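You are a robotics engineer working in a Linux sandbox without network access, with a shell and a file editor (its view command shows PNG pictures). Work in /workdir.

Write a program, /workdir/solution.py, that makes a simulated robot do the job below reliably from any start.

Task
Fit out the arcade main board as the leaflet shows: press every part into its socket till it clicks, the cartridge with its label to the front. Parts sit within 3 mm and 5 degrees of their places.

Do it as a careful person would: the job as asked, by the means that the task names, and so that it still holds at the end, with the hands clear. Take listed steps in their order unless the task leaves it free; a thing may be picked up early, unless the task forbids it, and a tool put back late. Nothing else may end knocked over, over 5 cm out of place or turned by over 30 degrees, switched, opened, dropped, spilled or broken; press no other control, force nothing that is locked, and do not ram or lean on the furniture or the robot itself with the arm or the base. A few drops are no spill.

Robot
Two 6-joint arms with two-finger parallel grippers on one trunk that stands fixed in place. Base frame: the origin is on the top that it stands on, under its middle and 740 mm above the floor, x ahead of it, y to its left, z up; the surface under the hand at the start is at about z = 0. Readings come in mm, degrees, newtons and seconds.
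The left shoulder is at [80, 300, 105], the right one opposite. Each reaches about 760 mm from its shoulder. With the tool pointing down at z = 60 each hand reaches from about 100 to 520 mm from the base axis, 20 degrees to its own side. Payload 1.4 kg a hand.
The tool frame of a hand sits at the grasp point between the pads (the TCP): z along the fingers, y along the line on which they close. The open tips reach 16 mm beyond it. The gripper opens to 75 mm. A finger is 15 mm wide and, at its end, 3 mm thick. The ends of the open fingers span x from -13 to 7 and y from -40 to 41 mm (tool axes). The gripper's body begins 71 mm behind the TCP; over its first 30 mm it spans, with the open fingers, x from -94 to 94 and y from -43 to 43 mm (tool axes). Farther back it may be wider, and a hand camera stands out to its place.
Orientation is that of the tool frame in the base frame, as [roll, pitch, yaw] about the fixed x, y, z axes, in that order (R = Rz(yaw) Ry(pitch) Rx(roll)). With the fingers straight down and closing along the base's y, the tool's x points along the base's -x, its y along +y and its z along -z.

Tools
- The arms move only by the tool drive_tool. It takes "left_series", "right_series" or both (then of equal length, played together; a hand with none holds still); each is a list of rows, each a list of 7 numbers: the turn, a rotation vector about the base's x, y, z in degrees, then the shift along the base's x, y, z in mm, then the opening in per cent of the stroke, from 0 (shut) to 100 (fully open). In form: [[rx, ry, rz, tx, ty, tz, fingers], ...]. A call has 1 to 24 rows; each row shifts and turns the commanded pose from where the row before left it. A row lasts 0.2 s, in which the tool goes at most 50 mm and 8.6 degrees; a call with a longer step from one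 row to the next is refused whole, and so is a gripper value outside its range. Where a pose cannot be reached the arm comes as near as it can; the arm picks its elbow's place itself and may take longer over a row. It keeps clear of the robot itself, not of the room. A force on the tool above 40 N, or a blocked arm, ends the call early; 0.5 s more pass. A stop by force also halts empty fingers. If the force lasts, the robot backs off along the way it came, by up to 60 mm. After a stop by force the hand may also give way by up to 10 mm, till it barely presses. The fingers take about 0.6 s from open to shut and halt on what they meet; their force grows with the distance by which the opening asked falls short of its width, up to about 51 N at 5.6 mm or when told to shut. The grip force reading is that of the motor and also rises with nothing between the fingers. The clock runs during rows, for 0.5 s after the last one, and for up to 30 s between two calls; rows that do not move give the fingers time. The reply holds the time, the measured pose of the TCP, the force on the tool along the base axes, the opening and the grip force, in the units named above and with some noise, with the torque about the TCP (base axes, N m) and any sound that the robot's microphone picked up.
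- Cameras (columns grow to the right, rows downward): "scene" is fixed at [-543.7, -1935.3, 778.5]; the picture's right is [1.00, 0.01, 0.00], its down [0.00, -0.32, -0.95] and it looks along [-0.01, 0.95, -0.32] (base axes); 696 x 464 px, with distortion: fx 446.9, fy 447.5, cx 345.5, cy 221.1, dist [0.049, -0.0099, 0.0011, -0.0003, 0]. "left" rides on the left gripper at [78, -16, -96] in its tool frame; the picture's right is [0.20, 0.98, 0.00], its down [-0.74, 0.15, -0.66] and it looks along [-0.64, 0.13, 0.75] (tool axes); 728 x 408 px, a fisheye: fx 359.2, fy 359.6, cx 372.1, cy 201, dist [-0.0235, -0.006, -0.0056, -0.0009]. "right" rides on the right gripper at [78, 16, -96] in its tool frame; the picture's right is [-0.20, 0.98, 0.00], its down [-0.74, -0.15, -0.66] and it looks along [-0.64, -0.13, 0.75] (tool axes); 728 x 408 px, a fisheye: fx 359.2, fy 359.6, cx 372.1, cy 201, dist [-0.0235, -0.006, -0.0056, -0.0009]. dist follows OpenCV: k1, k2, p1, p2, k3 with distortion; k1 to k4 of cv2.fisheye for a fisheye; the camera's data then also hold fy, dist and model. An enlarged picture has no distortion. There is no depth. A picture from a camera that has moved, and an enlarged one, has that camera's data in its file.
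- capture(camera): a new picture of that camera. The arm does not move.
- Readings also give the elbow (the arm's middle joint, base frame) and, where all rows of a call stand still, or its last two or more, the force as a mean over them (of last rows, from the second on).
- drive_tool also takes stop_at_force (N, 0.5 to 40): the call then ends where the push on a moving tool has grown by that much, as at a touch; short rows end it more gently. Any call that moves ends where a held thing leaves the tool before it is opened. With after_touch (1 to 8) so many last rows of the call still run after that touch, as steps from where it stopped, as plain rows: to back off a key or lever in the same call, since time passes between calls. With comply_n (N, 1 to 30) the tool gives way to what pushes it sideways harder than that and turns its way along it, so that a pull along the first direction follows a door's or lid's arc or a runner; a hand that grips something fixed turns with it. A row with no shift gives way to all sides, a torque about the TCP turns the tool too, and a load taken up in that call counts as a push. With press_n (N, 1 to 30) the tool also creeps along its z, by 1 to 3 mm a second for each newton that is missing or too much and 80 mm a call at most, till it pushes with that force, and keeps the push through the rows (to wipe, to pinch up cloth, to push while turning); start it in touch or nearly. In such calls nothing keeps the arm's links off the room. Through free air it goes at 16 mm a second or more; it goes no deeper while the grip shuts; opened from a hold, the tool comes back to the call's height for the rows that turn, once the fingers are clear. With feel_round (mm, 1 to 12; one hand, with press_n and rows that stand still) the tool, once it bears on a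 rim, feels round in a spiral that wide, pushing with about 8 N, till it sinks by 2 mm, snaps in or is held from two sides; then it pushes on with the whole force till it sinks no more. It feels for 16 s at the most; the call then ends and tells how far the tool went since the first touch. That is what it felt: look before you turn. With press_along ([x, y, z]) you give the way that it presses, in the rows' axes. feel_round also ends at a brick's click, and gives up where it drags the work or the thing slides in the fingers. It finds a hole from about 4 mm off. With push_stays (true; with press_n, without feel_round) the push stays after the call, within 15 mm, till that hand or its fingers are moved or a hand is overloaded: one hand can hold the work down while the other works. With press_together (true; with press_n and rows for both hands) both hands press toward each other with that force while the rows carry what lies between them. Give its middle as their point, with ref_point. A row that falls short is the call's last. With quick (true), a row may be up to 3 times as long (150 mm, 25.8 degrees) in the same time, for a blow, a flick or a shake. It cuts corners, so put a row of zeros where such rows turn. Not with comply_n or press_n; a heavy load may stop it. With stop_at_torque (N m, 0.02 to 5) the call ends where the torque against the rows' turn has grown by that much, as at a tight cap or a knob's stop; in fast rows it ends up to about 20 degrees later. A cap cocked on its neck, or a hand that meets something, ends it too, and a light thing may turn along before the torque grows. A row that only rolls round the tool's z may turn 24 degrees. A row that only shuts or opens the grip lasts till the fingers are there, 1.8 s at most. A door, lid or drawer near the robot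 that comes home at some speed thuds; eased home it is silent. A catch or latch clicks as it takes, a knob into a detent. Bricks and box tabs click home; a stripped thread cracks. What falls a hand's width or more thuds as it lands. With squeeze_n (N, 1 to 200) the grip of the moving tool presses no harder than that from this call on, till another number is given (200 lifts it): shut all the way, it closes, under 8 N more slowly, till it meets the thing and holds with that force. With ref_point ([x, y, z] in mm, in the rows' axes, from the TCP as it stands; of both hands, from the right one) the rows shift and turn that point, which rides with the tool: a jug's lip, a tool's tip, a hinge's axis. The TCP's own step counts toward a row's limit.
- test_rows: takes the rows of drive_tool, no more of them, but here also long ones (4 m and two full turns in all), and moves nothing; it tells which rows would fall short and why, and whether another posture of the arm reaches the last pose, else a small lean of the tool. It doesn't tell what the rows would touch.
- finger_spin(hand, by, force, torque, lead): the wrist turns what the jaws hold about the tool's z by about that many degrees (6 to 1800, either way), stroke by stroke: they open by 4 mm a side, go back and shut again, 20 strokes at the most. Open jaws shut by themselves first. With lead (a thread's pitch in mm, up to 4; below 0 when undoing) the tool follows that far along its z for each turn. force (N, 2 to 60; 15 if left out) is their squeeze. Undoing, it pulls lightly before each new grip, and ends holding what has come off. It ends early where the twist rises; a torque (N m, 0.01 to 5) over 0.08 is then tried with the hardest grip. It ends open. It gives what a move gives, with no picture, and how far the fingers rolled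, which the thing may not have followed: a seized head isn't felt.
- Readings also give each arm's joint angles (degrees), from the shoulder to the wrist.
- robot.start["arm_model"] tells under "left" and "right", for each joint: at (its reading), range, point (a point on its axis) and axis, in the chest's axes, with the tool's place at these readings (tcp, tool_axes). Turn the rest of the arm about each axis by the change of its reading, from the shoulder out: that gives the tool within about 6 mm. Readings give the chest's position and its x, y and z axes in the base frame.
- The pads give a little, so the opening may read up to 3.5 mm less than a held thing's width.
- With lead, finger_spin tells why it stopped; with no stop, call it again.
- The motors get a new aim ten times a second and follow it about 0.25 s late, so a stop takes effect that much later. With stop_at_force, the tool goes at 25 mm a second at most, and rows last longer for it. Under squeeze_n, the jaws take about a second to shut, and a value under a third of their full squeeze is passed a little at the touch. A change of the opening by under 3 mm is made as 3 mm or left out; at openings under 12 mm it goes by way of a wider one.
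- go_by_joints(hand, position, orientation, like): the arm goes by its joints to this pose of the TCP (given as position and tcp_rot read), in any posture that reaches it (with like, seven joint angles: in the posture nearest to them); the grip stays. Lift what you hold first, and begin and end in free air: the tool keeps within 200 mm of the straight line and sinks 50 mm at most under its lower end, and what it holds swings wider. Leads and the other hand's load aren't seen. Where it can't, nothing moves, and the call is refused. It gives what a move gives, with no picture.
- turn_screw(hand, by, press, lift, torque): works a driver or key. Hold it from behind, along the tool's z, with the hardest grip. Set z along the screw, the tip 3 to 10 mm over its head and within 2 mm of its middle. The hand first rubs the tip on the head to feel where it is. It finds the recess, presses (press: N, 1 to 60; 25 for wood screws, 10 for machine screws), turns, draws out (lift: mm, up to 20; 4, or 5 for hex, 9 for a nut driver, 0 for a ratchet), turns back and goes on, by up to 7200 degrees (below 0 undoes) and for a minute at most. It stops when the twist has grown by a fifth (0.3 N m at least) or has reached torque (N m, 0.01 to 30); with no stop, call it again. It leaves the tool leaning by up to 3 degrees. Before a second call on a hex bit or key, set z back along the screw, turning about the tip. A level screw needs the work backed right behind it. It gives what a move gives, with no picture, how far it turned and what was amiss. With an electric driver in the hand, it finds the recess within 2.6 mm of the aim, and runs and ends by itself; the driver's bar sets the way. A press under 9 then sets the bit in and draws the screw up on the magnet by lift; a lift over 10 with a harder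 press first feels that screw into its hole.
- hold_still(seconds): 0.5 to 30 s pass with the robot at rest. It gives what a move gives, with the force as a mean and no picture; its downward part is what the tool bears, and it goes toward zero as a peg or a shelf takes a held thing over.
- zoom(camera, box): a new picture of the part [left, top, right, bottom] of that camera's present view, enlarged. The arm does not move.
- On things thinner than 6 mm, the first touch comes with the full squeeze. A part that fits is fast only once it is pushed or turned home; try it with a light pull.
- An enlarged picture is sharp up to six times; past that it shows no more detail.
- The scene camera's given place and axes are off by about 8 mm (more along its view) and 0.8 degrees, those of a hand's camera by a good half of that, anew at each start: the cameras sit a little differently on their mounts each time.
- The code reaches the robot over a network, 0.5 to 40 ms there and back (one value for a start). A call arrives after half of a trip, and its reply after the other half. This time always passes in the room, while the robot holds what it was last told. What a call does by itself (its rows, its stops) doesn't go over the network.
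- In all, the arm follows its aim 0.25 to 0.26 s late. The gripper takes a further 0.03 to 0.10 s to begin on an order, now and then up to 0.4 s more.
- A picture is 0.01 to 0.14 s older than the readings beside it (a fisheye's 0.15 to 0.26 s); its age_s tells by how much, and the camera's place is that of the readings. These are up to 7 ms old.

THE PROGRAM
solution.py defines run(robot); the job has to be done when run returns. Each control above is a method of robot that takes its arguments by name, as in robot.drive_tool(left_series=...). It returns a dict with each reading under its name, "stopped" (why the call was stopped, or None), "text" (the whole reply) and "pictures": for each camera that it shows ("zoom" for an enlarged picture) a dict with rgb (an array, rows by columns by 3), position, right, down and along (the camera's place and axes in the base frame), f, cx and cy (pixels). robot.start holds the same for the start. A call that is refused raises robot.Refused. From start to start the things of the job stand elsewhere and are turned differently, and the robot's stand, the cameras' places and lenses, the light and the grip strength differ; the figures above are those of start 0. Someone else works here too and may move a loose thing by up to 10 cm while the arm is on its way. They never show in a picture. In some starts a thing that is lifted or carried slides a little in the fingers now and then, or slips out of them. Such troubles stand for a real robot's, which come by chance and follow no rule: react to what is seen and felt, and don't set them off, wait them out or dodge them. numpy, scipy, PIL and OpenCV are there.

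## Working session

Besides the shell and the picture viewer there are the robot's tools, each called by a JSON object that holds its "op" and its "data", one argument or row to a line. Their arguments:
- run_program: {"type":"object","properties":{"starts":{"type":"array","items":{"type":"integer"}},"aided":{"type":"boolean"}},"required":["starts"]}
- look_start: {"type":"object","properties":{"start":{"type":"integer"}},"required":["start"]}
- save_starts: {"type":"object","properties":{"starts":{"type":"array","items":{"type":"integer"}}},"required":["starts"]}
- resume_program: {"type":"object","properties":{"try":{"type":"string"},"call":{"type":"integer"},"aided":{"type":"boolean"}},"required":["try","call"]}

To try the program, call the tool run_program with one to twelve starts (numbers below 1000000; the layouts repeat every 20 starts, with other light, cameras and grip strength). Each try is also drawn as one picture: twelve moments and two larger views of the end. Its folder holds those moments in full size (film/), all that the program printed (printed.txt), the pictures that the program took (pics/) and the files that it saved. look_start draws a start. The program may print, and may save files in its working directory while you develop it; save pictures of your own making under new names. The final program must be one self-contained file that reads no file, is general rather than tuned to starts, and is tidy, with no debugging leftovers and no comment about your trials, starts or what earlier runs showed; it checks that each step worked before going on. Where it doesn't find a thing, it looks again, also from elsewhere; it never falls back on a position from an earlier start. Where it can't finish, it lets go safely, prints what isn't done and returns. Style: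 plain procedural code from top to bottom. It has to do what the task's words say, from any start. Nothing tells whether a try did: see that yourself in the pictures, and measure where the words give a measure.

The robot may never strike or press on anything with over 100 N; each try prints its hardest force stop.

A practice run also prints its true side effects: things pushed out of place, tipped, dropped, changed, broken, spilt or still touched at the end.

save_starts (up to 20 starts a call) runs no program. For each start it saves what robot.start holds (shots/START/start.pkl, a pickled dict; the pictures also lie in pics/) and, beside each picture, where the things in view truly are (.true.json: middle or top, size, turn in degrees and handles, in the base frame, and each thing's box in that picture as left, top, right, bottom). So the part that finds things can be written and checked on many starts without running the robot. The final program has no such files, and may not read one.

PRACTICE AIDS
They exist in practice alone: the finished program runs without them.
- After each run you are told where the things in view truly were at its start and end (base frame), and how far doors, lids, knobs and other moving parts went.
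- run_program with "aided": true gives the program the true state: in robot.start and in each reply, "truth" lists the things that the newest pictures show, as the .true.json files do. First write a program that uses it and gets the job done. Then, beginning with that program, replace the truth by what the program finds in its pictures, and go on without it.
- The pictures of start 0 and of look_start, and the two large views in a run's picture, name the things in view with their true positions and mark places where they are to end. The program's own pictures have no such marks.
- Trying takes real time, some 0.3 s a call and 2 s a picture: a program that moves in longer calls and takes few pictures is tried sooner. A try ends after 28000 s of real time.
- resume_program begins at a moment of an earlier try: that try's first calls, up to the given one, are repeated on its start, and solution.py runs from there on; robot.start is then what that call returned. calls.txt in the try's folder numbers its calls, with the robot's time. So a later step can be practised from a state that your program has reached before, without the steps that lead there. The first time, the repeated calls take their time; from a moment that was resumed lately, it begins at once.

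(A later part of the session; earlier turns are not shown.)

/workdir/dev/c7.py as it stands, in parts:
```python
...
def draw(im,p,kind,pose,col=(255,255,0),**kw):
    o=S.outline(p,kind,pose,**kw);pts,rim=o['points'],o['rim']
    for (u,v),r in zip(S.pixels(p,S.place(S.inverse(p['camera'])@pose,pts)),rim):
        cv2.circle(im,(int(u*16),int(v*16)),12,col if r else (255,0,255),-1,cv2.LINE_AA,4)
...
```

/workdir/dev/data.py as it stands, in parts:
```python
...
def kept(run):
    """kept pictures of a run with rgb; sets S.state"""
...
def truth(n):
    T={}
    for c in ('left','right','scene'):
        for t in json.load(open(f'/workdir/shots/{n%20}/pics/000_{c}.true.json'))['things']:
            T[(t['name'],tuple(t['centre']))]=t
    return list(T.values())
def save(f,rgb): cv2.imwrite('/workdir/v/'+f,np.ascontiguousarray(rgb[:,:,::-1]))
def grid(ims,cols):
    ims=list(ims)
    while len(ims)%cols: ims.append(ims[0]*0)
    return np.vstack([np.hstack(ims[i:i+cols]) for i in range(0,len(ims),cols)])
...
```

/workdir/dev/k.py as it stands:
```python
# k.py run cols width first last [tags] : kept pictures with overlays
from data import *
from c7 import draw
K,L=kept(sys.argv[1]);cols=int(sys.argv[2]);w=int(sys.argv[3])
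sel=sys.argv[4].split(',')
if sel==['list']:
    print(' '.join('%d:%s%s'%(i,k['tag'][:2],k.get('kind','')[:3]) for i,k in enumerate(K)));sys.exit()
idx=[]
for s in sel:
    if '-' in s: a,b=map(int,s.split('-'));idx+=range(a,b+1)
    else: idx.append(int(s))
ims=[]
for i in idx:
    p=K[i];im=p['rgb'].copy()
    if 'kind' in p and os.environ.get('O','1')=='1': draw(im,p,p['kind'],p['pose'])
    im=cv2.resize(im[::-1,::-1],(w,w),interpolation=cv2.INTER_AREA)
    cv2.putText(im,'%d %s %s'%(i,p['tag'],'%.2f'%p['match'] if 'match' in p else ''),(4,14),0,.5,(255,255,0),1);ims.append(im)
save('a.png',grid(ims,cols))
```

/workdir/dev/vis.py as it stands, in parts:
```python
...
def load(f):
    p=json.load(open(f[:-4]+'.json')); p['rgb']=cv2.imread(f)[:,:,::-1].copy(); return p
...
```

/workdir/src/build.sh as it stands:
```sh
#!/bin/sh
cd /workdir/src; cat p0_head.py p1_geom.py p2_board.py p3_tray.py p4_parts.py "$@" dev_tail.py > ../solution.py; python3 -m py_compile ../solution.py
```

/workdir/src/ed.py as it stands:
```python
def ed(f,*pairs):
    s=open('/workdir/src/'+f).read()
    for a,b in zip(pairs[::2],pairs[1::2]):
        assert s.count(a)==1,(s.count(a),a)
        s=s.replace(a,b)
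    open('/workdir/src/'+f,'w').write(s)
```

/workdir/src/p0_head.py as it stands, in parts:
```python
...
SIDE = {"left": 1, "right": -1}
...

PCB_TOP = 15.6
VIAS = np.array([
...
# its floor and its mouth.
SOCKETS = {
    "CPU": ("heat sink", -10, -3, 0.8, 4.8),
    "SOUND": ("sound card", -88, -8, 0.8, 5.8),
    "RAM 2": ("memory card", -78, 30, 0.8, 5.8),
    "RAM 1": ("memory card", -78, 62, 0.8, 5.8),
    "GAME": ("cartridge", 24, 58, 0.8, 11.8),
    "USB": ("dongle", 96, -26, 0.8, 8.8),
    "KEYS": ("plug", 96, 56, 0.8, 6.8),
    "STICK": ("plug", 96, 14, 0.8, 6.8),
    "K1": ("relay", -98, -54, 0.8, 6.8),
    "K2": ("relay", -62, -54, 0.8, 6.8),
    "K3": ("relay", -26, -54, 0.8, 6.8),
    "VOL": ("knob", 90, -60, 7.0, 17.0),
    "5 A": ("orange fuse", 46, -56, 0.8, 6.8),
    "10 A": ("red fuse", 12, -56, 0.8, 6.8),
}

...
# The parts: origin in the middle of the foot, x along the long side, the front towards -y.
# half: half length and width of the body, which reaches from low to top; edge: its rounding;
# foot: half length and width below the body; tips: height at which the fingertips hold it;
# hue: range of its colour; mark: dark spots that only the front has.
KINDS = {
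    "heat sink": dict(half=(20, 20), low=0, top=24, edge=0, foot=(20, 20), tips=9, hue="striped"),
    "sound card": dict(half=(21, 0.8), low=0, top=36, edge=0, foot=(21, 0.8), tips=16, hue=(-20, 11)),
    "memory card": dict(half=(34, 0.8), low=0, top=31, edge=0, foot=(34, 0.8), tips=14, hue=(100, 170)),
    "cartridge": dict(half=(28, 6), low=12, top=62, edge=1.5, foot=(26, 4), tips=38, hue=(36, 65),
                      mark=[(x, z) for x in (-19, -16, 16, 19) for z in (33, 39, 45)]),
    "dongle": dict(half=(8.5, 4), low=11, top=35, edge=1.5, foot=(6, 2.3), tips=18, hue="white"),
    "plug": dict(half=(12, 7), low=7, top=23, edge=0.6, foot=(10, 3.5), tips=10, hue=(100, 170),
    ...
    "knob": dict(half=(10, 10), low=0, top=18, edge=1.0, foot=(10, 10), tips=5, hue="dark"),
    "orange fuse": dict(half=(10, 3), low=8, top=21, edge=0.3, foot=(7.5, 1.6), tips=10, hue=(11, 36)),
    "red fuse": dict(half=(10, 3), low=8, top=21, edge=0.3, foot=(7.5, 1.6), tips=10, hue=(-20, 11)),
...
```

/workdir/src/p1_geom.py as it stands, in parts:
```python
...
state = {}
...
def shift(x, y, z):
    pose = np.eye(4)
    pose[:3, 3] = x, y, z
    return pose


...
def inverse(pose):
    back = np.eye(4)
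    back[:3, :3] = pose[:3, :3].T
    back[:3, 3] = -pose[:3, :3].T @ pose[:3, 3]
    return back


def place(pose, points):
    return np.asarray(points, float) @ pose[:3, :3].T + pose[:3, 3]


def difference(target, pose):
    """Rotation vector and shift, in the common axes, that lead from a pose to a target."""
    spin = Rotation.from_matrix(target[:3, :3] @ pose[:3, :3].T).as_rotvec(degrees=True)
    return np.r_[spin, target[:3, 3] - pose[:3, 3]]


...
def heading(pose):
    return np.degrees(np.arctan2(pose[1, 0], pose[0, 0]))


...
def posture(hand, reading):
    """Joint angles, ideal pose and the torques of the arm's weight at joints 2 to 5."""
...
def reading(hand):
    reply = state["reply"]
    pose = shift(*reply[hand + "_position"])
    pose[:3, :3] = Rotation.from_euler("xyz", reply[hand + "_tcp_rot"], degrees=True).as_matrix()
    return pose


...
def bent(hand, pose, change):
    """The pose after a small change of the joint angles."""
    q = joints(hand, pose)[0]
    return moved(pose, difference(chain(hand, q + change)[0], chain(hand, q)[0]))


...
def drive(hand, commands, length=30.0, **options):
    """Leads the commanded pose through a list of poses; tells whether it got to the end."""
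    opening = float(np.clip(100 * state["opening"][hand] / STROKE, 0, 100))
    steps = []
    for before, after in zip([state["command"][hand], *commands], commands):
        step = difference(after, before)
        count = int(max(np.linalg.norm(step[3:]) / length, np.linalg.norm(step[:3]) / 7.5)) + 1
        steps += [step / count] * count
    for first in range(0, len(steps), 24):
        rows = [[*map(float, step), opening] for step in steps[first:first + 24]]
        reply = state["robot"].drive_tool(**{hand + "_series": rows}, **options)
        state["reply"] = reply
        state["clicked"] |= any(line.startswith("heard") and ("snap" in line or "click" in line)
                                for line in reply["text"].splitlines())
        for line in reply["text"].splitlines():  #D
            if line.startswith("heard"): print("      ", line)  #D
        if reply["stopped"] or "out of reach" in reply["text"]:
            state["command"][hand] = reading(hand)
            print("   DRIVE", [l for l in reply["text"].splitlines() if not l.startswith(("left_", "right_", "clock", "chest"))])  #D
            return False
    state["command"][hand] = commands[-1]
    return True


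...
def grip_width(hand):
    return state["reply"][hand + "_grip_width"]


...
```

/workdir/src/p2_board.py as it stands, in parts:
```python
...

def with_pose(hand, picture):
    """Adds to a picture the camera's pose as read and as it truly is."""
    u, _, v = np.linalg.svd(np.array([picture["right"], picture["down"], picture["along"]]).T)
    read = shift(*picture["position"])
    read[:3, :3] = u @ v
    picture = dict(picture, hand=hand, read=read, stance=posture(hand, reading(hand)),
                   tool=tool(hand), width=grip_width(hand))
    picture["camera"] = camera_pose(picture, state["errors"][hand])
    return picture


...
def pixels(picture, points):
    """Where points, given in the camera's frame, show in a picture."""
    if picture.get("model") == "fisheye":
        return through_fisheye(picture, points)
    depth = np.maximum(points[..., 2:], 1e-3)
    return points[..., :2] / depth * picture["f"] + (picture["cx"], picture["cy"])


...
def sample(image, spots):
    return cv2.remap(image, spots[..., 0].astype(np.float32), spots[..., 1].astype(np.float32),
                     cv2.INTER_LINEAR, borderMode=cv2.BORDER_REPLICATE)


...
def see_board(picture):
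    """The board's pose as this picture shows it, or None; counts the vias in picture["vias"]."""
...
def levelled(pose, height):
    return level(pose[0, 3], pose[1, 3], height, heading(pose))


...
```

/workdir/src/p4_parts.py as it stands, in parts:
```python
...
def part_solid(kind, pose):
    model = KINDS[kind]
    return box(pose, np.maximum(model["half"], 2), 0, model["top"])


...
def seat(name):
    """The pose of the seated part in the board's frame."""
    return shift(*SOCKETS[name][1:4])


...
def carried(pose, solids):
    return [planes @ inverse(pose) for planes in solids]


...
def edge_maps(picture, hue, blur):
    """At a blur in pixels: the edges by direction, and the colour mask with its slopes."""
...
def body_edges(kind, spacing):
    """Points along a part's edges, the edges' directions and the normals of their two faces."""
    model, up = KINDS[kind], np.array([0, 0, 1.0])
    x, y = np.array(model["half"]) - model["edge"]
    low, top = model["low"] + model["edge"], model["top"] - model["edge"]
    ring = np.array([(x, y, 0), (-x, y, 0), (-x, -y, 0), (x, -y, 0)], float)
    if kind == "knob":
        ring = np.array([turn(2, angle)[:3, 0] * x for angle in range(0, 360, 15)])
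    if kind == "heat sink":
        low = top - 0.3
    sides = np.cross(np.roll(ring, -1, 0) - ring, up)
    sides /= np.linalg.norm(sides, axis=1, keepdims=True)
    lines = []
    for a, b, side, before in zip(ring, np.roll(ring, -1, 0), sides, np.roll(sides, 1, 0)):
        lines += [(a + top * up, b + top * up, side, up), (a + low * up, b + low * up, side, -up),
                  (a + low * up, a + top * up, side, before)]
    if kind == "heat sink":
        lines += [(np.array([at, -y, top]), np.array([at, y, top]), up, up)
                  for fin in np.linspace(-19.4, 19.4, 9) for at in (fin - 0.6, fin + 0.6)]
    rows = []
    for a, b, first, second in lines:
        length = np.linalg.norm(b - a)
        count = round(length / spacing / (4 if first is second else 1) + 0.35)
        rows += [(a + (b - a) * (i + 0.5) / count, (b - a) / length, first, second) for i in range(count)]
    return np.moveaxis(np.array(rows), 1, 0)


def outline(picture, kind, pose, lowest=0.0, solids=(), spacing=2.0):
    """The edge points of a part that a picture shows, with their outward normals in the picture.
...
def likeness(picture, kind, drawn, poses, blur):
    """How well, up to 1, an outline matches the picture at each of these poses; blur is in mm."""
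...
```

```bash
cd /workdir/dev; cat > m1.py <<'E'
from data import *
from scipy.spatial.transform import Rotation as R
L=pickle.load(open('/workdir/runs/014_start41/log.pkl','rb'))
last=L['start']
rows={'left':[],'right':[]}
prev=None
for name,kw,r in L['log']:
    if 'left_position' in r: last=r
    for c,p in r['pictures'].items():
        hand=kw.get('camera',c) if name in('zoom','capture') else c
        if hand not in rows: continue
        T=np.eye(4);T[:3,3]=last[hand+'_position'];T[:3,:3]=R.from_euler('xyz',last[hand+'_tcp_rot'],degrees=True).as_matrix()
        C=np.eye(4);C[:3,3]=p['position'];C[:3,:3]=np.array([p['right'],p['down'],p['along']]).T
        M=np.linalg.inv(T)@C
        rows[hand].append((name,T,M,p.get('age_s')))
for hand,rs in rows.items():
    print(hand,len(rs),set(r[0] for r in rs))
    for name,T,M,age in rs[::max(len(rs)//22,1)]:
        print(name[:4],T[:3,3].round(0),round(S.heading(T)),M[:3,3].round(2),R.from_matrix(M[:3,:3]).as_rotvec(degrees=True).round(2),age)
print([ (n,list(r.keys())) for n,kw,r in L['log'][:3]])
print([ (n,list(r.keys())) for n,kw,r in L['log'] if n=='zoom'][:1])
E
python3 m1.py
```

```text
left 84 {'capture', 'zoom'}
capt [252. 219. 157.] 157 [ 77.42 -16.69 -95.6 ] [-34.22 -27.93  74.71] 0.172
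zoom [408.  14. 100.] 170 [ 78.   -16.97 -95.51] [-34.3  -27.88  74.63] 0.182
zoom [390.   8.  99.] 78 [ 78.19 -15.64 -95.5 ] [-34.36 -27.99  74.61] 0.173
zoom [344. 214. 159.] 161 [ 77.52 -16.86 -95.73] [-34.31 -27.89  74.72] 0.184
zoom [379. 206. 131.] 87 [ 78.35 -15.86 -95.7 ] [-34.36 -27.97  74.63] 0.172
zoom [334. 180.  30.] 175 [ 77.68 -16.79 -95.58] [-34.26 -27.91  74.76] 0.18
zoom [220. -66. 121.] 12 [ 78.49 -15.49 -95.57] [-34.47 -28.    74.7 ] 0.171
zoom [220. -67.  56.] 12 [ 78.57 -15.22 -95.64] [-34.39 -28.06  74.71] 0.185
zoom [218. -67.  81.] 11 [ 78.3  -15.67 -95.76] [-34.36 -27.98  74.63] 0.196
zoom [334. 268.  39.] -95 [ 79.02 -16.97 -95.79] [-34.36 -27.84  74.73] 0.18
zoom [ 244. -137.  131.] 101 [ 78.11 -16.57 -94.61] [-34.1  -27.92  74.73] 0.178
zoom [ 244. -138.   63.] 102 [ 77.86 -15.87 -95.73] [-34.31 -28.03  74.67] 0.177
zoom [ 242. -137.   62.] 101 [ 77.76 -15.72 -95.36] [-34.35 -28.02  74.62] 0.194
zoom [ 241. -136.   84.] 102 [ 77.63 -16.4  -95.83] [-34.34 -27.93  74.67] 0.184
zoom [450. 253.  36.] -95 [ 78.76 -16.4  -95.66] [-34.41 -27.94  74.68] 0.167
zoom [ 204. -135.  131.] 101 [ 77.73 -16.18 -95.49] [-34.3  -28.01  74.62] 0.175
zoom [ 200. -137.   61.] 101 [ 77.84 -15.95 -95.45] [-34.27 -27.96  74.6 ] 0.177
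zoom [ 201. -137.   53.] 101 [ 77.55 -16.25 -95.56] [-34.35 -27.97  74.65] 0.184
zoom [394. 258.  61.] -94 [ 79.17 -16.59 -95.91] [-34.34 -27.9   74.77] 0.197
zoom [ 171. -144.  127.] 101 [ 77.63 -16.16 -95.62] [-34.35 -27.95  74.58] 0.169
zoom [ 171. -147.   77.] 102 [ 77.72 -15.9  -95.66] [-34.28 -27.95  74.71] 0.196
zoom [ 172. -145.   64.] 102 [ 77.63 -15.76 -95.6 ] [-34.32 -28.05  74.67] 0.195
zoom [ 171. -144.   64.] 102 [ 77.69 -16.3  -95.56] [-34.32 -27.97  74.65] 0.197
zoom [ 170. -144.   56.] 102 [ 77.71 -15.67 -95.69] [-34.3  -28.02  74.6 ] 0.182
zoom [421. 175. 108.] -95 [ 79.21 -16.39 -95.62] [-34.38 -27.87  74.75] 0.166
zoom [422. 173.  78.] -95 [ 79.16 -16.62 -95.84] [-34.39 -27.92  74.67] 0.187
zoom [153. -46. 103.] 101 [ 77.63 -16.16 -95.75] [-34.33 -27.93  74.64] 0.179
zoom [152. -44.  78.] 101 [ 77.55 -16.1  -95.66] [-34.3  -28.01  74.63] 0.18
right 289 {'capture', 'zoom'}
capt [ 252. -219.  157.] -157 [ 77.72  15.62 -97.15] [-29.48 -36.21  96.87] 0.234
zoom [376. -39.  66.] -167 [ 77.64  15.7  -97.68] [-29.42 -36.21  96.81] 0.26
zoom [224.  63.  54.] -77 [ 78.67  15.66 -97.35] [-29.5  -36.2   96.84] 0.237
zoom [143.  47.  48.] -77 [ 78.46  15.59 -97.6 ] [-29.53 -36.22  96.83] 0.239
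zoom [184.  56.  47.] -78 [ 78.97  15.45 -97.54] [-29.58 -36.17  96.8 ] 0.247
zoom [ 383. -288.  130.] -179 [ 77.76  15.62 -97.72] [-29.39 -36.25  96.82] 0.231
zoom [ 297. -118.   46.] -77 [ 78.87  15.63 -97.45] [-29.54 -36.21  96.82] 0.262
zoom [289. -86.  78.] -78 [ 78.74  15.77 -97.62] [-29.6  -36.15  96.8 ] 0.23
zoom [ 399. -340.  107.] 88 [ 77.52  17.06 -97.42] [-29.43 -36.33  96.81] 0.241
zoom [ 361. -246.  104.] 91 [ 77.6   17.12 -97.42] [-29.49 -36.31  96.75] 0.25
zoom [268.  18.  65.] -77 [ 78.5   15.63 -97.95] [-29.56 -36.21  96.91] 0.256
zoom [267.  17.  63.] -77 [ 78.45  15.48 -97.47] [-29.54 -36.14  96.83] 0.241
zoom [266.  17.  63.] -77 [ 78.66  15.73 -97.45] [-29.54 -36.15  96.83] 0.241
zoom [264.  12.  52.] -77 [ 78.7   15.82 -97.44] [-29.54 -36.15  96.84] 0.261
zoom [267.  18.  64.] -77 [ 78.82  15.51 -97.52] [-29.51 -36.18  96.78] 0.246
zoom [262.  15.  52.] -77 [ 78.87  15.62 -97.79] [-29.59 -36.3   96.75] 0.229
zoom [267.  18.  72.] -78 [ 78.93  15.91 -97.5 ] [-29.51 -36.13  96.83] 0.234
zoom [268.  16.  58.] -77 [ 78.55  16.12 -97.49] [-29.53 -36.26  96.86] 0.243
zoom [268.  17.  59.] -78 [ 78.31  15.71 -97.56] [-29.53 -36.19  96.82] 0.255
zoom [269.  13.  58.] -78 [ 78.37  15.84 -97.77] [-29.48 -36.23  96.87] 0.261
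zoom [268.  17.  58.] -78 [ 78.15  15.6  -97.63] [-29.57 -36.12  96.87] 0.234
zoom [ 381. -290.  131.] -179 [ 77.54  15.83 -97.55] [-29.46 -36.25  96.77] 0.248
zoom [274. -13.  45.] -78 [ 78.6   15.76 -97.46] [-29.57 -36.19  96.74] 0.239
[('drive_tool', ['stopped', 'text', 'clock', 'left_position', 'left_tcp_rot', 'left_contact_force', 'left_ft_torque', 'left_grip_width', 'left_grip_force', 'left_joint angles', 'left_elbow', 'right_position', 'right_tcp_rot', 'right_contact_force', 'right_ft_torque', 'right_grip_width', 'right_grip_force', 'right_joint angles', 'right_elbow', "right joints allow a turn about the tool's z of", 'chest position', 'chest axes', 'pictures']), ('drive_tool', ['stopped', 'text', 'clock', 'left_position', 'left_tcp_rot', 'left_contact_force', 'left_ft_torque', 'left_grip_width', 'left_grip_force', 'left_joint angles', 'left_elbow', 'right_position', 'right_tcp_rot', 'right_contact_force', 'right_ft_torque', 'right_grip_width', 'right_grip_force', 'right_joint angles', 'right_elbow', "left joints allow a turn about the tool's z of", 'chest position', 'chest axes', 'pictures']), ('capture', ['stopped', 'text', 'taken', 'pictures'])]
[('zoom', ['stopped', 'text', '1.84 times; it has an f, cx and cy of its own', 'pictures'])]
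```

```bash
cd /workdir/dev; python3 k.py 014_start40 4 400 list; grep -n "def draw" -A14 c7.py
```

```text
0:tr 1:tr 2:tr 3:tr 4:tr 5:tr 6:bo 7:bo 8:bo 9:bo 10:sthea 11:sthea 12:sthea 13:hehea 14:bo 15:hehea 16:bo 17:hehea 18:bo 19:bo 20:bo 21:bo 22:sehea 23:af 24:stsou 25:stsou 26:stsou 27:hesou 28:bo 29:hesou 30:bo 31:hesou 32:bo 33:bo 34:bo 35:bo 36:sesou 37:af 38:stmem 39:stmem 40:stmem 41:hemem 42:bo 43:hemem 44:bo 45:hemem 46:bo 47:bo 48:bo 49:bo 50:semem 51:af 52:stmem 53:stmem 54:stmem 55:stmem 56:stmem 57:hemem 58:bo 59:hemem 60:bo 61:hemem 62:bo 63:bo 64:bo 65:bo 66:bo 67:tomem 68:hemem 69:bo 70:bo 71:bo 72:bo 73:bo 74:semem 75:af 76:stcar 77:stcar 78:stcar 79:stcar 80:hecar 81:bo 82:hecar 83:bo 84:hecar 85:bo 86:bo 87:secar 88:af 89:stdon 90:stdon 91:stdon 92:hedon 93:bo 94:hedon 95:bo 96:hedon 97:bo 98:bo 99:bo 100:sedon 101:af 102:stplu 103:stplu 104:stplu 105:heplu 106:bo 107:heplu 108:bo 109:heplu 110:bo 111:bo 112:bo 113:seplu 114:af 115:stplu 116:stplu 117:stplu 118:heplu 119:bo 120:heplu 121:bo 122:heplu 123:bo 124:bo 125:bo 126:bo 127:bo 128:seplu 129:af 130:strel 131:strel 132:strel 133:herel 134:bo 135:herel 136:bo 137:herel 138:bo 139:bo 140:serel 141:af 142:strel 143:strel 144:strel 145:herel 146:bo 147:herel 148:bo 149:herel 150:bo 151:bo 152:bo 153:serel 154:af 155:strel 156:strel 157:strel 158:herel 159:bo 160:herel 161:bo 162:herel 163:bo 164:bo 165:bo 166:bo 167:bo 168:serel 169:af 170:stkno 171:stkno 172:stkno 173:hekno 174:bo 175:hekno 176:bo 177:hekno 178:bo 179:bo 180:bo 181:sekno 182:af 183:stora 184:stora 185:stora 186:heora 187:bo 188:heora 189:bo 190:heora 191:bo 192:bo 193:seora 194:af 195:stred 196:stred 197:stred 198:hered 199:bo 200:hered 201:bo 202:hered 203:bo 204:bo 205:bo 206:sered 207:af
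9:def draw(im,p,kind,pose,col=(255,255,0),**kw):
10-    o=S.outline(p,kind,pose,**kw);pts,rim=o['points'],o['rim']
11-    for (u,v),r in zip(S.pixels(p,S.place(S.inverse(p['camera'])@pose,pts)),rim):
12-        cv2.circle(im,(int(u*16),int(v*16)),12,col if r else (255,0,255),-1,cv2.LINE_AA,4)
13-if __name__=='__main__':
14-  ims=[]
15-  for n in map(int,sys.argv[1:]):
16-    K,L,T=survey(n)
17-    for h in os.environ.get('H','left right').split():
18-        V=views(K,h);t0=time.time();res=[];im=V[0]['rgb'].copy();P=[];Q=[]
19-        for i,k in enumerate(S.KINDS):
20-            if (i<4)!=(h=='left'): continue
21-            f=S.search_parts(V,k,S.tray_tiles(L['state']['trays'][h]),5)
22-            tt=[t for t in T if t['name']==NAME[k]];m={'memory card':2,'plug':2,'relay':3}.get(k,1)
23-            for pose,s in f[:m]:
```

```bash
cd /workdir/dev; python3 k.py 014_start40 4 420 92,96,105,109,133,137,173,177,186,190,198,202
```

```text
(no output)
```

View /workdir/v/a.png

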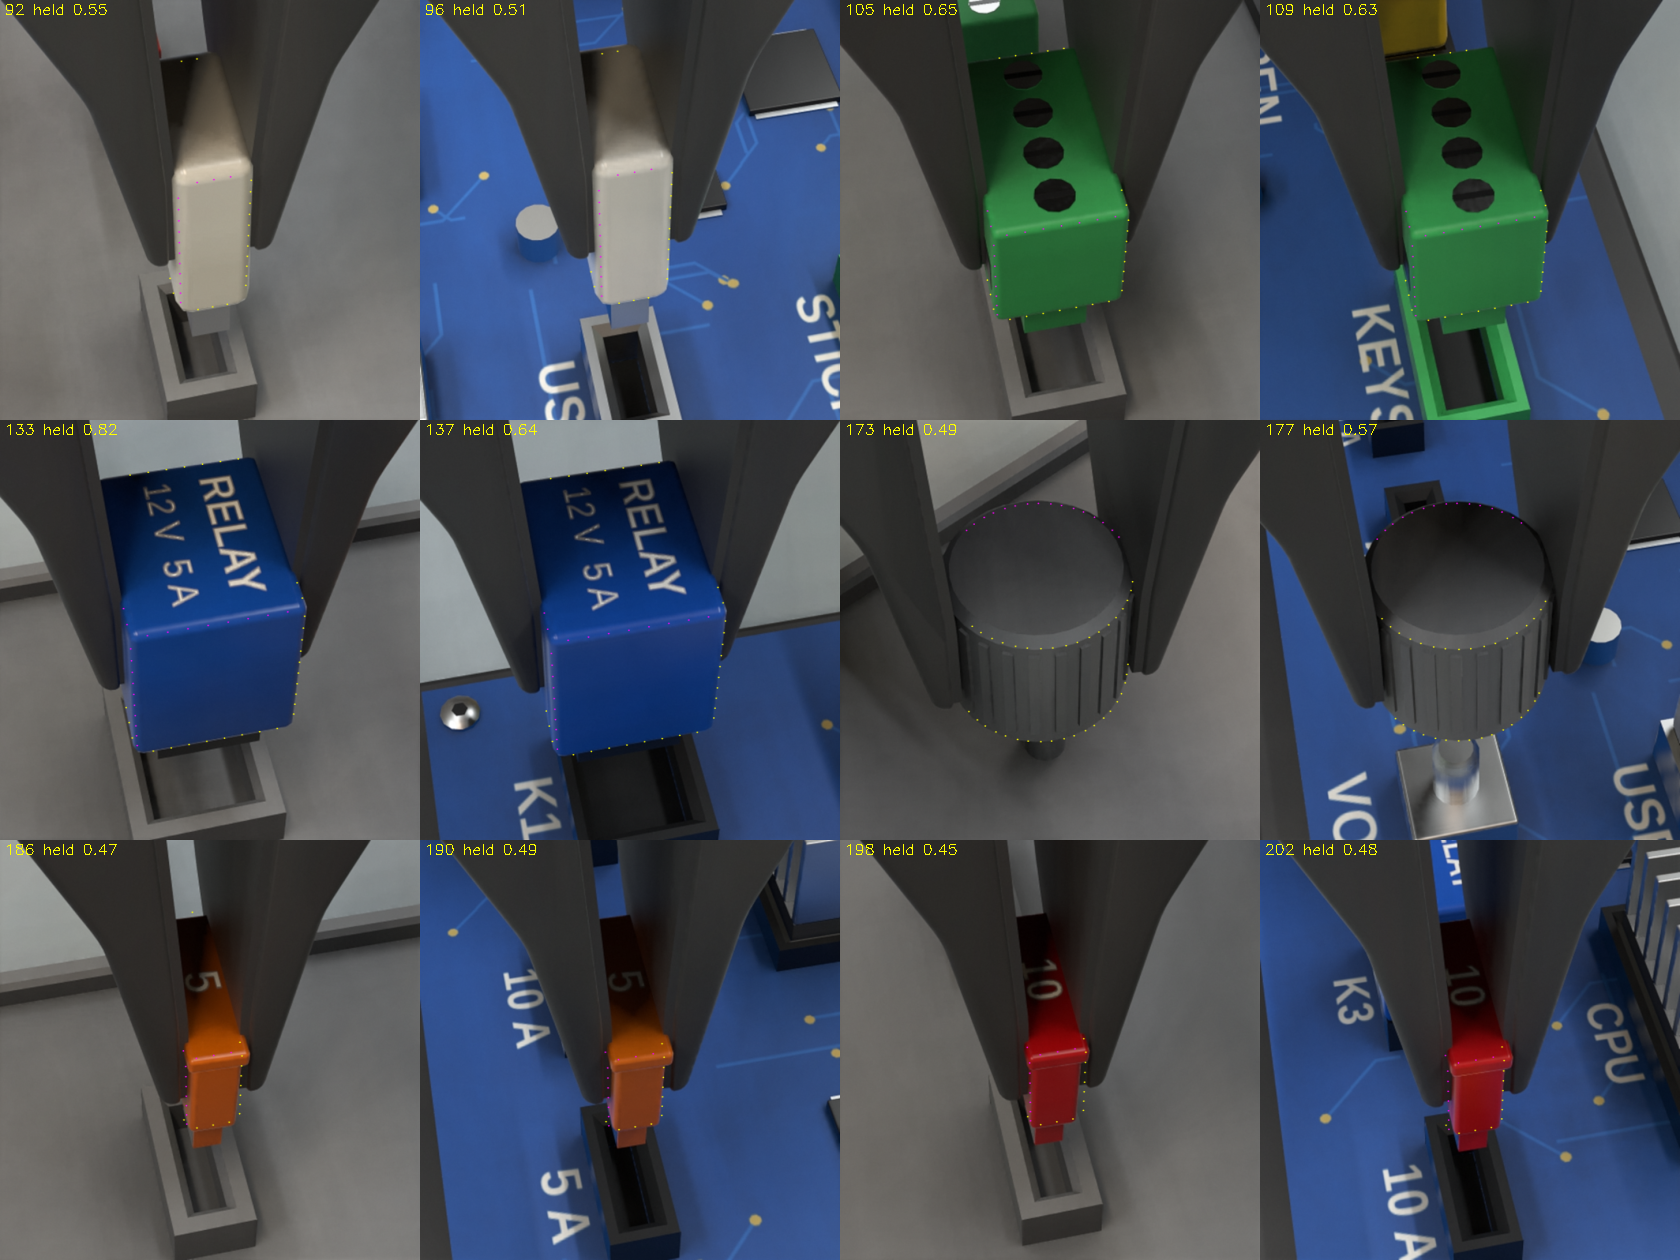

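```bash
cd /workdir/dev; cat > m2.py <<'E'
from data import *
from c7 import draw
import importlib
ims=[]
for run in sys.argv[1].split(','):
  K,L=kept(run)
  for i,p in enumerate(K):
    if p['tag']=='seated' and p['name'] in sys.argv[2].split(','):
        b=K[i-1]
        if b['board'] is None: continue
        pose=p['camera']@S.inverse(b['camera'])@b['board']@S.seat(p['name'])
        im=p['rgb'].copy();draw(im,p,p['kind'],pose,spacing=0.7)
        ims.append(cv2.resize(im[::-1,::-1],(560,560),interpolation=cv2.INTER_CUBIC))
        print(run,p['name'],im.shape,round(p['f']),S.difference(S.inverse(p['tool'])@p['pose'],S.inverse(p['tool'])@pose))
save('a.png',grid(ims,3))
E
python3 m2.py 014_start40,014_start41 "USB,10 A,CPU"
```

```text
014_start40 CPU (728, 728, 3) 1451 [-0.02 -0.05 -0.05 -0.31 -0.34  1.54]
014_start40 USB (728, 728, 3) 2130 [ 0.17  0.03 -0.02  1.58  0.64  0.53]
014_start40 10 A (728, 728, 3) 2133 [ 0.   -0.1   0.26  0.46  0.54  0.73]
014_start41 CPU (728, 728, 3) 1638 [-0.32 -0.1  -0.09 -0.82 -0.73  0.87]
014_start41 USB (728, 728, 3) 2138 [ 0.31 -0.07  0.02 -1.03  0.31  4.44]
014_start41 10 A (728, 728, 3) 2138 [ 0.17 -0.34  0.07 -0.43 -0.55  2.74]
```

View /workdir/v/a.png

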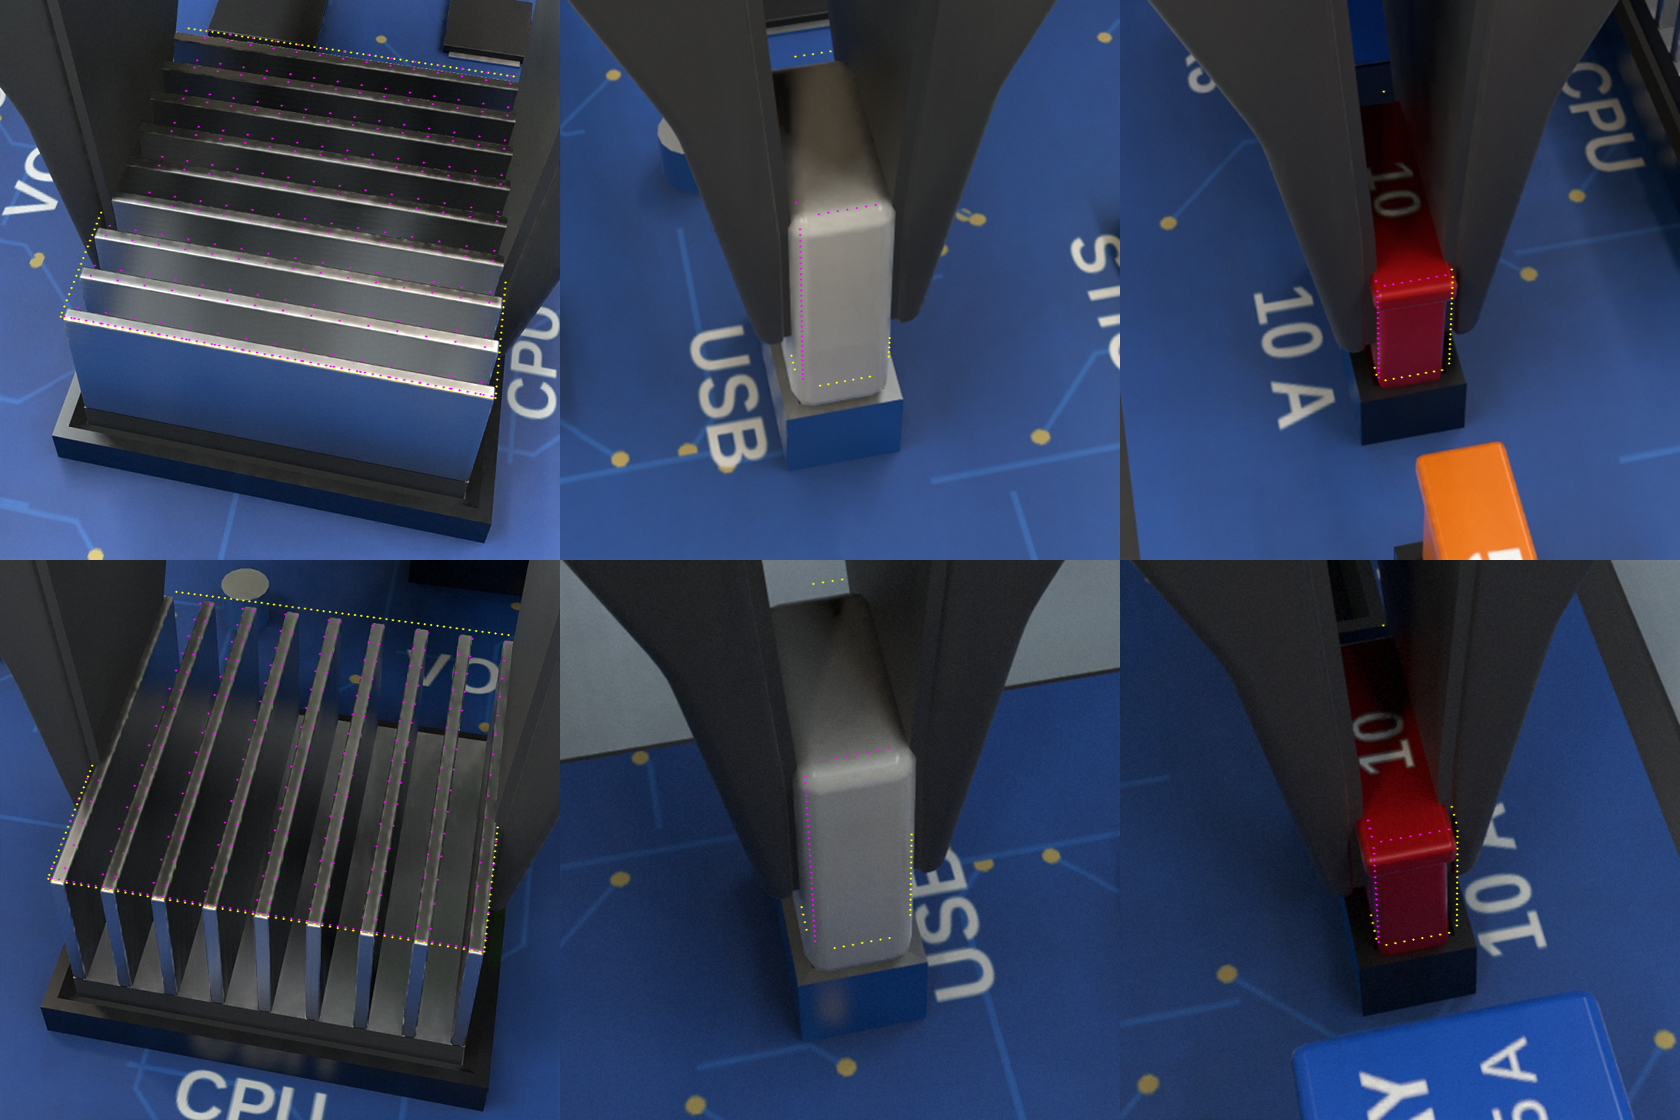

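```bash
cd /workdir/dev; cat > m3.py <<'E'
from data import *
from scipy.optimize import minimize
import copy
print({t['name']:t['size'] for t in truth(0)+truth(1)+truth(2)})
pics={k:[] for k in S.KINDS}
for run in ('014_start40','014_start41'):
    K,L=kept(run);done=[]
    for i,p in enumerate(K):
        if p['tag']=='after': 
            done.append(p['name']);S.state['board']=S.levelled(last,S.PCB_TOP)
            p['board']=S.see_board(p)
        if p['tag'] in('board','after') and p.get('board') is not None and p['vias']>=(8 if p['tag']=='board' else 6):
            last=p['board']
            for name in done:
                kind=S.SOCKETS[name][0];pose=p['board']@S.seat(name)
                sol=S.carried(p['board'],[S.part_solid(S.SOCKETS[n][0],S.seat(n)) for n in done if n!=name])
                o=S.outline(p,kind,pose,6*('card' in kind),sol)
                if o['share']>0.7: pics[kind].append((p,pose,sol,S.place(S.inverse(p['camera']),pose[:3,3])[2]/p['f']))
for kind in S.KINDS:
    ps=sorted(pics[kind],key=lambda e:e[3]);ps=ps[:3]+ps[3::max(len(ps)//8,1)][:9]
    m0=copy.deepcopy(S.KINDS[kind])
    def f(x,blur):
        S.KINDS[kind].update(half=(m0['half'][0]+x[0],m0['half'][1]+x[0 if kind=='knob' else 1]),low=m0['low']+x[2],top=m0['top']+x[3]);S.state['edges']={}
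        t=0
        for p,pose,sol,_ in ps:
            pose=pose@S.shift(x[4],x[5],0)
            t+=S.likeness(p,kind,S.outline(p,kind,pose,6*('card' in kind)+12*(kind=='cartridge')*0,sol,1.5),pose[None],blur)[0]
        return -t/len(ps)+0.001*(x@x)
    x=np.zeros(6);a=f(x,0.25)
    for blur,step in((0.7,0.4),(0.4,0.2),(0.25,0.1)):
        best=f(x,blur)
        for it in range(5):
            ch=False
            for j in range(6):
                for s in(step,-step):
                    y=x.copy();y[j]+=s;v=f(y,blur)
                    if v<best: best,x,ch=v,y,True;break
            if not ch:break
    print(kind,len(pics[kind]),len(ps),'%.2f -> %.2f'%(-a,-f(x,0.25)),'dhalf',x[:2],'dlow %.1f dtop %.1f'%tuple(x[2:4]),'dxy',x[4:],flush=True)
    S.KINDS[kind].update(m0)
    for p,*_ in ps: p.pop('maps',None)
E
timeout 550 python3 m3.py
```

```text
{'arcade main board': [256.0, 176.0, 32.0], 'volume knob': [20.0, 20.0, 18.0], 'large heat sink': [40.0, 40.0, 24.0], 'memory card': [68.0, 4.0, 31.0], 'sound card': [42.0, 4.0, 36.0], 'blue relay': [22.0, 18.0, 29.0], 'red fuse': [20.0, 6.0, 21.0], 'orange fuse': [20.0, 6.0, 21.0], 'terminal plug': [24.0, 14.0, 23.0], 'wireless dongle': [17.0, 8.0, 35.0], 'game cartridge': [56.0, 12.0, 62.0], 'component tray': [170.0, 196.0, 14.0], 'card tray': [170.0, 196.0, 14.0]}
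heat sink 55 12 0.37 -> 0.60 dhalf [ 0.  -0.1] dlow 0.0 dtop -0.9 dxy [0. 0.]
sound card 36 12 0.57 -> 0.71 dhalf [-0.1  0. ] dlow 0.5 dtop -0.8 dxy [0. 0.]
memory card 62 12 0.49 -> 0.61 dhalf [-0.2  0. ] dlow 0.8 dtop -0.8 dxy [0. 0.]
cartridge 15 12 0.40 -> 0.66 dhalf [-0.2 -0.1] dlow -1.2 dtop -0.9 dxy [ 0.  -0.4]
dongle 60 12 0.33 -> 0.48 dhalf [-0.1  0.3] dlow -2.1 dtop -1.3 dxy [-0.3  0. ]
plug 124 12 0.36 -> 0.54 dhalf [-0.1 -0.1] dlow -2.2 dtop -1.0 dxy [-0.1  0. ]
relay 31 12 0.34 -> 0.43 dhalf [ 0.1 -0.1] dlow 0.5 dtop -0.6 dxy [-0.8  0.1]
knob 6 6 0.44 -> 0.62 dhalf [0.2 0. ] dlow -0.2 dtop -1.0 dxy [0. 0.]
orange fuse 6 6 0.55 -> 0.64 dhalf [-0.2  0. ] dlow 0.1 dtop -0.2 dxy [0.6 0.1]
red fuse 1 1 0.49 -> 0.69 dhalf [ 0.3 -0.1] dlow 0.4 dtop -1.3 dxy [-0.4 -0.1]
```

```bash
cd /workdir/dev; cat > m4.py <<'E'
from data import *
pics=[]
for run in ('014_start40','014_start41'):
    K,L=kept(run);done=[]
    for i,p in enumerate(K):
        if p['tag']=='after': done.append(p['name'])
        if p['tag']=='board' and p.get('board') is not None and p['vias']>=8: pics.append((p,list(done)))
S.KINDS['s']=dict(half=(1,1),low=0,top=5,edge=0,hue='dark')
for name,(kind,x,y,floor,mouth) in S.SOCKETS.items():
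    if kind=='knob':continue
    h=np.add(S.KINDS[kind]['foot'],2.9);ps=[]
    S.KINDS['s'].update(half=h,top=mouth);S.state['edges']={}
    for p,done in pics:
        if name in done: continue
        pose=p['board']@S.shift(x,y,0)
        sol=S.carried(p['board'],[S.part_solid(S.SOCKETS[n][0],S.seat(n)) for n in done])
        o=S.outline(p,'s',pose,0,sol)
        if o['share']>0.8: ps.append((p,pose,sol,S.place(S.inverse(p['camera']),pose[:3,3])[2]/p['f']))
    ps=sorted(ps,key=lambda e:e[3]);ps=ps[::max(len(ps)//10,1)][:10]
    def f(v,blur):
        S.KINDS['s'].update(half=h+v[:2],top=mouth+v[2]);S.state['edges']={};t=0
        for p,pose,sol,_ in ps:
            pose=pose@S.shift(v[3],v[4],0);o=S.outline(p,'s',pose,0,sol,1.5)
            e=S.edge_maps(p,'dark',blur*p['f']/S.place(S.inverse(p['camera']),pose[:3,3])[2])[0]
            sp=S.pixels(p,S.place(S.inverse(p['camera'])@pose,o['points']));u,w=o['normals'].T
            t+=np.sqrt((S.sample(e,sp[None])[0]*np.c_[u*u,2*u*w,w*w]).sum(1).clip(0)).mean()
        return -t/max(len(ps),1)
    v=np.zeros(5);a=f(v,.25)
    for blur,step in((0.5,0.3),(0.25,0.1)):
        best=f(v,blur)
        for it in range(6):
            ch=False
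            for j in range(5):
                for s in(step,-step):
                    w=v.copy();w[j]+=s;t=f(w,blur)
                    if t<best: best,v,ch=t,w,True;break
            if not ch:break
    print(name,len(ps),'%.2f->%.2f'%(-a,-best),'outer',h+v[:2],'mouth %.1f'%(mouth+v[2]),'dxy',v[3:],flush=True)
    for p,*_ in ps:p.pop('maps',None)
E
timeout 550 python3 m4.py
```

```text
CPU 10 0.64->0.66 outer [22.8 22.8] mouth 4.8 dxy [0. 0.]
SOUND 10 0.73->0.73 outer [23.9  3.7] mouth 5.9 dxy [0. 0.]
RAM 2 10 0.81->0.81 outer [36.8  3.7] mouth 5.9 dxy [0. 0.]
RAM 1 10 0.80->0.80 outer [36.9  3.7] mouth 6.0 dxy [0. 0.]
GAME 8 0.56->0.56 outer [28.9  6.8] mouth 11.8 dxy [0. 0.]
USB 10 0.61->0.61 outer [8.9 5.1] mouth 8.7 dxy [0. 0.]
KEYS 10 0.63->0.64 outer [12.8  6.4] mouth 6.6 dxy [0. 0.]
STICK 10 0.68->0.68 outer [12.9  6.4] mouth 6.7 dxy [0. 0.]
K1 10 0.75->0.75 outer [10.8  8.9] mouth 6.6 dxy [0. 0.]
K2 10 0.68->0.69 outer [10.9  8.9] mouth 6.6 dxy [0. 0.]
K3 10 0.69->0.70 outer [10.9  8.9] mouth 6.6 dxy [0. 0.]
5 A 10 0.66->0.67 outer [10.3  4.4] mouth 6.6 dxy [0. 0.]
10 A 10 0.66->0.67 outer [10.3  4.4] mouth 6.6 dxy [0. 0.]
```

```bash
cd /workdir/dev; python3 -c "
from data import *
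for n in (0,1,2,3): print([(t['name'][:9],t['centre'][2]) for t in truth(n)])
print(truth(0)[0])
"; grep -h " z " ../runs/014_start4*/printed.txt | grep skew | head -34 | awk '{printf "%s; ", $0}'
```

```text
[('arcade ma', 16.0), ('volume kn', 14.0), ('large hea', 17.0), ('memory ca', 21.0), ('memory ca', 21.0), ('sound car', 23.0), ('blue rela', 20.0), ('blue rela', 20.0), ('blue rela', 20.0), ('red fuse', 16.0), ('orange fu', 16.0), ('terminal ', 17.0), ('terminal ', 17.0), ('wireless ', 23.0), ('game cart', 36.0), ('component', 7.0)]
[('arcade ma', 16.0), ('volume kn', 14.0), ('large hea', 17.0), ('memory ca', 21.0), ('memory ca', 21.0), ('sound car', 23.0), ('blue rela', 20.0), ('blue rela', 20.0), ('blue rela', 20.0), ('red fuse', 16.0), ('orange fu', 16.0), ('terminal ', 17.0), ('terminal ', 17.0), ('wireless ', 23.0), ('game cart', 36.0), ('component', 7.0)]
[('arcade ma', 16.0), ('volume kn', 14.0), ('large hea', 17.0), ('memory ca', 21.0), ('memory ca', 21.0), ('sound car', 23.0), ('blue rela', 20.0), ('blue rela', 20.0), ('red fuse', 16.0), ('orange fu', 16.0), ('terminal ', 17.0), ('terminal ', 17.0), ('wireless ', 23.0), ('game cart', 36.0), ('card tray', 7.0), ('component', 7.0)]
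[('arcade ma', 16.0), ('volume kn', 14.0), ('large hea', 17.0), ('memory ca', 21.0), ('memory ca', 21.0), ('sound car', 23.0), ('blue rela', 20.0), ('blue rela', 20.0), ('red fuse', 16.0), ('orange fu', 16.0), ('terminal ', 17.0), ('terminal ', 17.0), ('wireless ', 23.0), ('game cart', 36.0), ('card tray', 7.0), ('component', 7.0)]
{'name': 'arcade main board', 'centre': [408.0, -53.0, 16.0], 'size': [256.0, 176.0, 32.0], 'yaw': -89.0, 'tilt': 0, 'foot_top_z': [0.0, 33.0], 'box': [532, 235, 599, 260]}
    dongle z 5.0 skew -2.4;     plug z 5.6 skew -1.3;     plug z 5.6 skew -2.0;     relay z 5.2 skew -0.6;     relay z 5.3 skew -2.3;     relay z 5.1 skew -1.4;     knob z 4.7 skew 88.8;     orange fuse z 5.9 skew -1.6;     red fuse z 6.1 skew -1.6;     heat sink z 5.0 skew 0.5;     sound card z 5.6 skew 0.3;     memory card z 4.7 skew 0.7;     memory card z 4.4 skew 0.3;     cartridge z 4.7 skew 0.4;     dongle z 4.2 skew -0.1;     plug z 4.0 skew 0.0;     plug z 4.1 skew -0.0;     relay z 4.6 skew 0.4;     relay z 4.7 skew -0.1;     relay z 4.5 skew -0.5;     knob z 4.0 skew 86.6;     orange fuse z 4.8 skew -0.1;     red fuse z 4.6 skew 76.3;     heat sink z 5.9 skew 2.0;     sound card z 7.2 skew 1.7;     memory card z 5.6 skew 1.6;     memory card z 5.5 skew 1.5;     cartridge z 5.4 skew 1.9;     relay z 4.9 skew 0.2;     relay z 4.6 skew -0.8;     relay z 4.6 skew 0.0;     knob z 4.5 skew 87.1;     orange fuse z 5.7 skew -0.3;     red fuse z 4.6 skew 76.0; 
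```

```bash
cd /workdir/src; grep -h "held" ../runs/014_start40/printed.txt | awk '{printf "%s ", $NF}'; echo; grep -h SLIDE ../runs/014_start4*/printed.txt
cat > e1.py <<'E'
from ed import ed
import re
s=open('p0_head.py').read()
s=s.replace('PCB_TOP = 15.6','PCB_TOP = 16.0')
a=s.index('SOCKETS = {');b=s.index('}',a)
s=s[:a]+'''SOCKETS = {
    "CPU": ("heat sink", -10, -3, -0.2, 4.8),
    "SOUND": ("sound card", -88, -8, -0.2, 5.8),
    "RAM 2": ("memory card", -78, 30, -0.2, 5.8),
    "RAM 1": ("memory card", -78, 62, -0.2, 5.8),
    "GAME": ("cartridge", 24, 58, -0.2, 11.8),
    "USB": ("dongle", 96, -26, -0.2, 8.8),
    "KEYS": ("plug", 96, 56, -0.2, 6.8),
    "STICK": ("plug", 96, 14, -0.2, 6.8),
    "K1": ("relay", -98, -54, -0.2, 6.8),
    "K2": ("relay", -62, -54, -0.2, 6.8),
    "K3": ("relay", -26, -54, -0.2, 6.8),
    "VOL": ("knob", 90, -60, 6.0, 16.0),
    "5 A": ("orange fuse", 46, -56, -0.2, 6.8),
    "10 A": ("red fuse", 12, -56, -0.2, 6.8),
'''+s[b:]
s=s.replace('"dongle": dict(half=(8.5, 4), low=11,','"dongle": dict(half=(8.5, 4), low=10,')
s=s.replace('low=8, top=21, edge=0.3, foot=(7.5, 1.6), tips=10,','low=8.3, top=21, edge=0.3, taper=0.6, foot=(7.5, 1.6), tips=10,')
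s=s.replace('reaches from low to top; edge: its rounding;','reaches from low to top; edge: its rounding;\n# taper: by how much it is narrower below;')
open('p0_head.py','w').write(s)
ed('p4_parts.py','''    for a, b, side, before in zip(ring, np.roll(ring, -1, 0), sides, np.roll(sides, 1, 0)):
        lines += [(a + top * up, b + top * up, side, up), (a + low * up, b + low * up, side, -up),
                  (a + low * up, a + top * up, side, before)]
''','''    upper, lower = ring + top * up, ring - model.get("taper", 0) * np.sign(ring) + low * up
    for i, side in enumerate(sides):
        j = (i + 1) % len(sides)
        lines += [(upper[i], upper[j], side, up), (lower[i], lower[j], side, -up),
                  (lower[i], upper[i], side, sides[i - 1])]
''')
ed('p2_board.py','''    """Adds to a picture the camera's pose as read and as it truly is."""
    u, _, v = np.linalg.svd(np.array([picture["right"], picture["down"], picture["along"]]).T)
    read = shift(*picture["position"])
    read[:3, :3] = u @ v
    picture = dict(picture, hand=hand, read=read, stance=posture(hand, reading(hand)),
                   tool=tool(hand), width=grip_width(hand))
''','''    """Adds to a picture the camera's pose as read and as it truly is."""
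    picture = dict(picture, hand=hand, read=reading(hand) @ state["mount"][hand],
                   stance=posture(hand, reading(hand)), tool=tool(hand), width=grip_width(hand))
''','''def with_pose(''','''def given_mount(hand, picture):
    """The camera's pose in the tool's frame, as the robot tells it."""
    u, _, v = np.linalg.svd(np.array([picture["right"], picture["down"], picture["along"]]).T)
    mount = shift(78, -16 * SIDE[hand], -96)
    mount[:3, :3] = reading(hand)[:3, :3].T @ u @ v
    return mount


def with_pose(''')
ed('p1_geom.py','''            state["command"][hand] = reading(hand)
''','''            state["command"][hand] = bent(hand, reading(hand), state["slack"][hand])
''')
for f in ('p1_geom.py','p2_board.py','p3_tray.py','p5_look.py','p6_plan.py','p7_work.py'):
    s=open(f).read()
    s='\n'.join(l.replace('print(','say(') if l.endswith('#D') else l for l in s.split('\n'))
    open(f,'w').write(s)
E
python3 e1.py; sed -n 1,12p ../runs/014_start40/calls.txt | cut -c1-150; grep -n "DRIVE" ../runs/014_start4*/printed.txt | head
```

```text
39.1 39.1 39.1 3.1 3.1 3.1 3.1 3.1 3.1 3.1 3.1 3.1 3.1 11.1 11.1 11.1 7.5 7.5 7.5 13.0 13.0 13.0 13.0 13.0 13.0 17.1 17.1 17.1 17.2 17.2 17.1 17.1 17.1 17.1 18.9 18.9 18.9 5.4 5.4 5.4 5.4 5.4 5.4 
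SLIDE [404. -59.] [210. -60.] True [221. -60.] -91
SLIDE [362. -31.] [210. -40.] True [214. -40.] 104
1 4.3 s drive_tool
2 8.5 s drive_tool
3 8.5 s capture
4 13.5 s drive_tool
5 13.5 s zoom
6 18.7 s drive_tool
7 18.7 s zoom
8 23.3 s drive_tool
9 23.3 s zoom
10 29.0 s drive_tool
11 30.5 s drive_tool
12 30.5 s zoom
```

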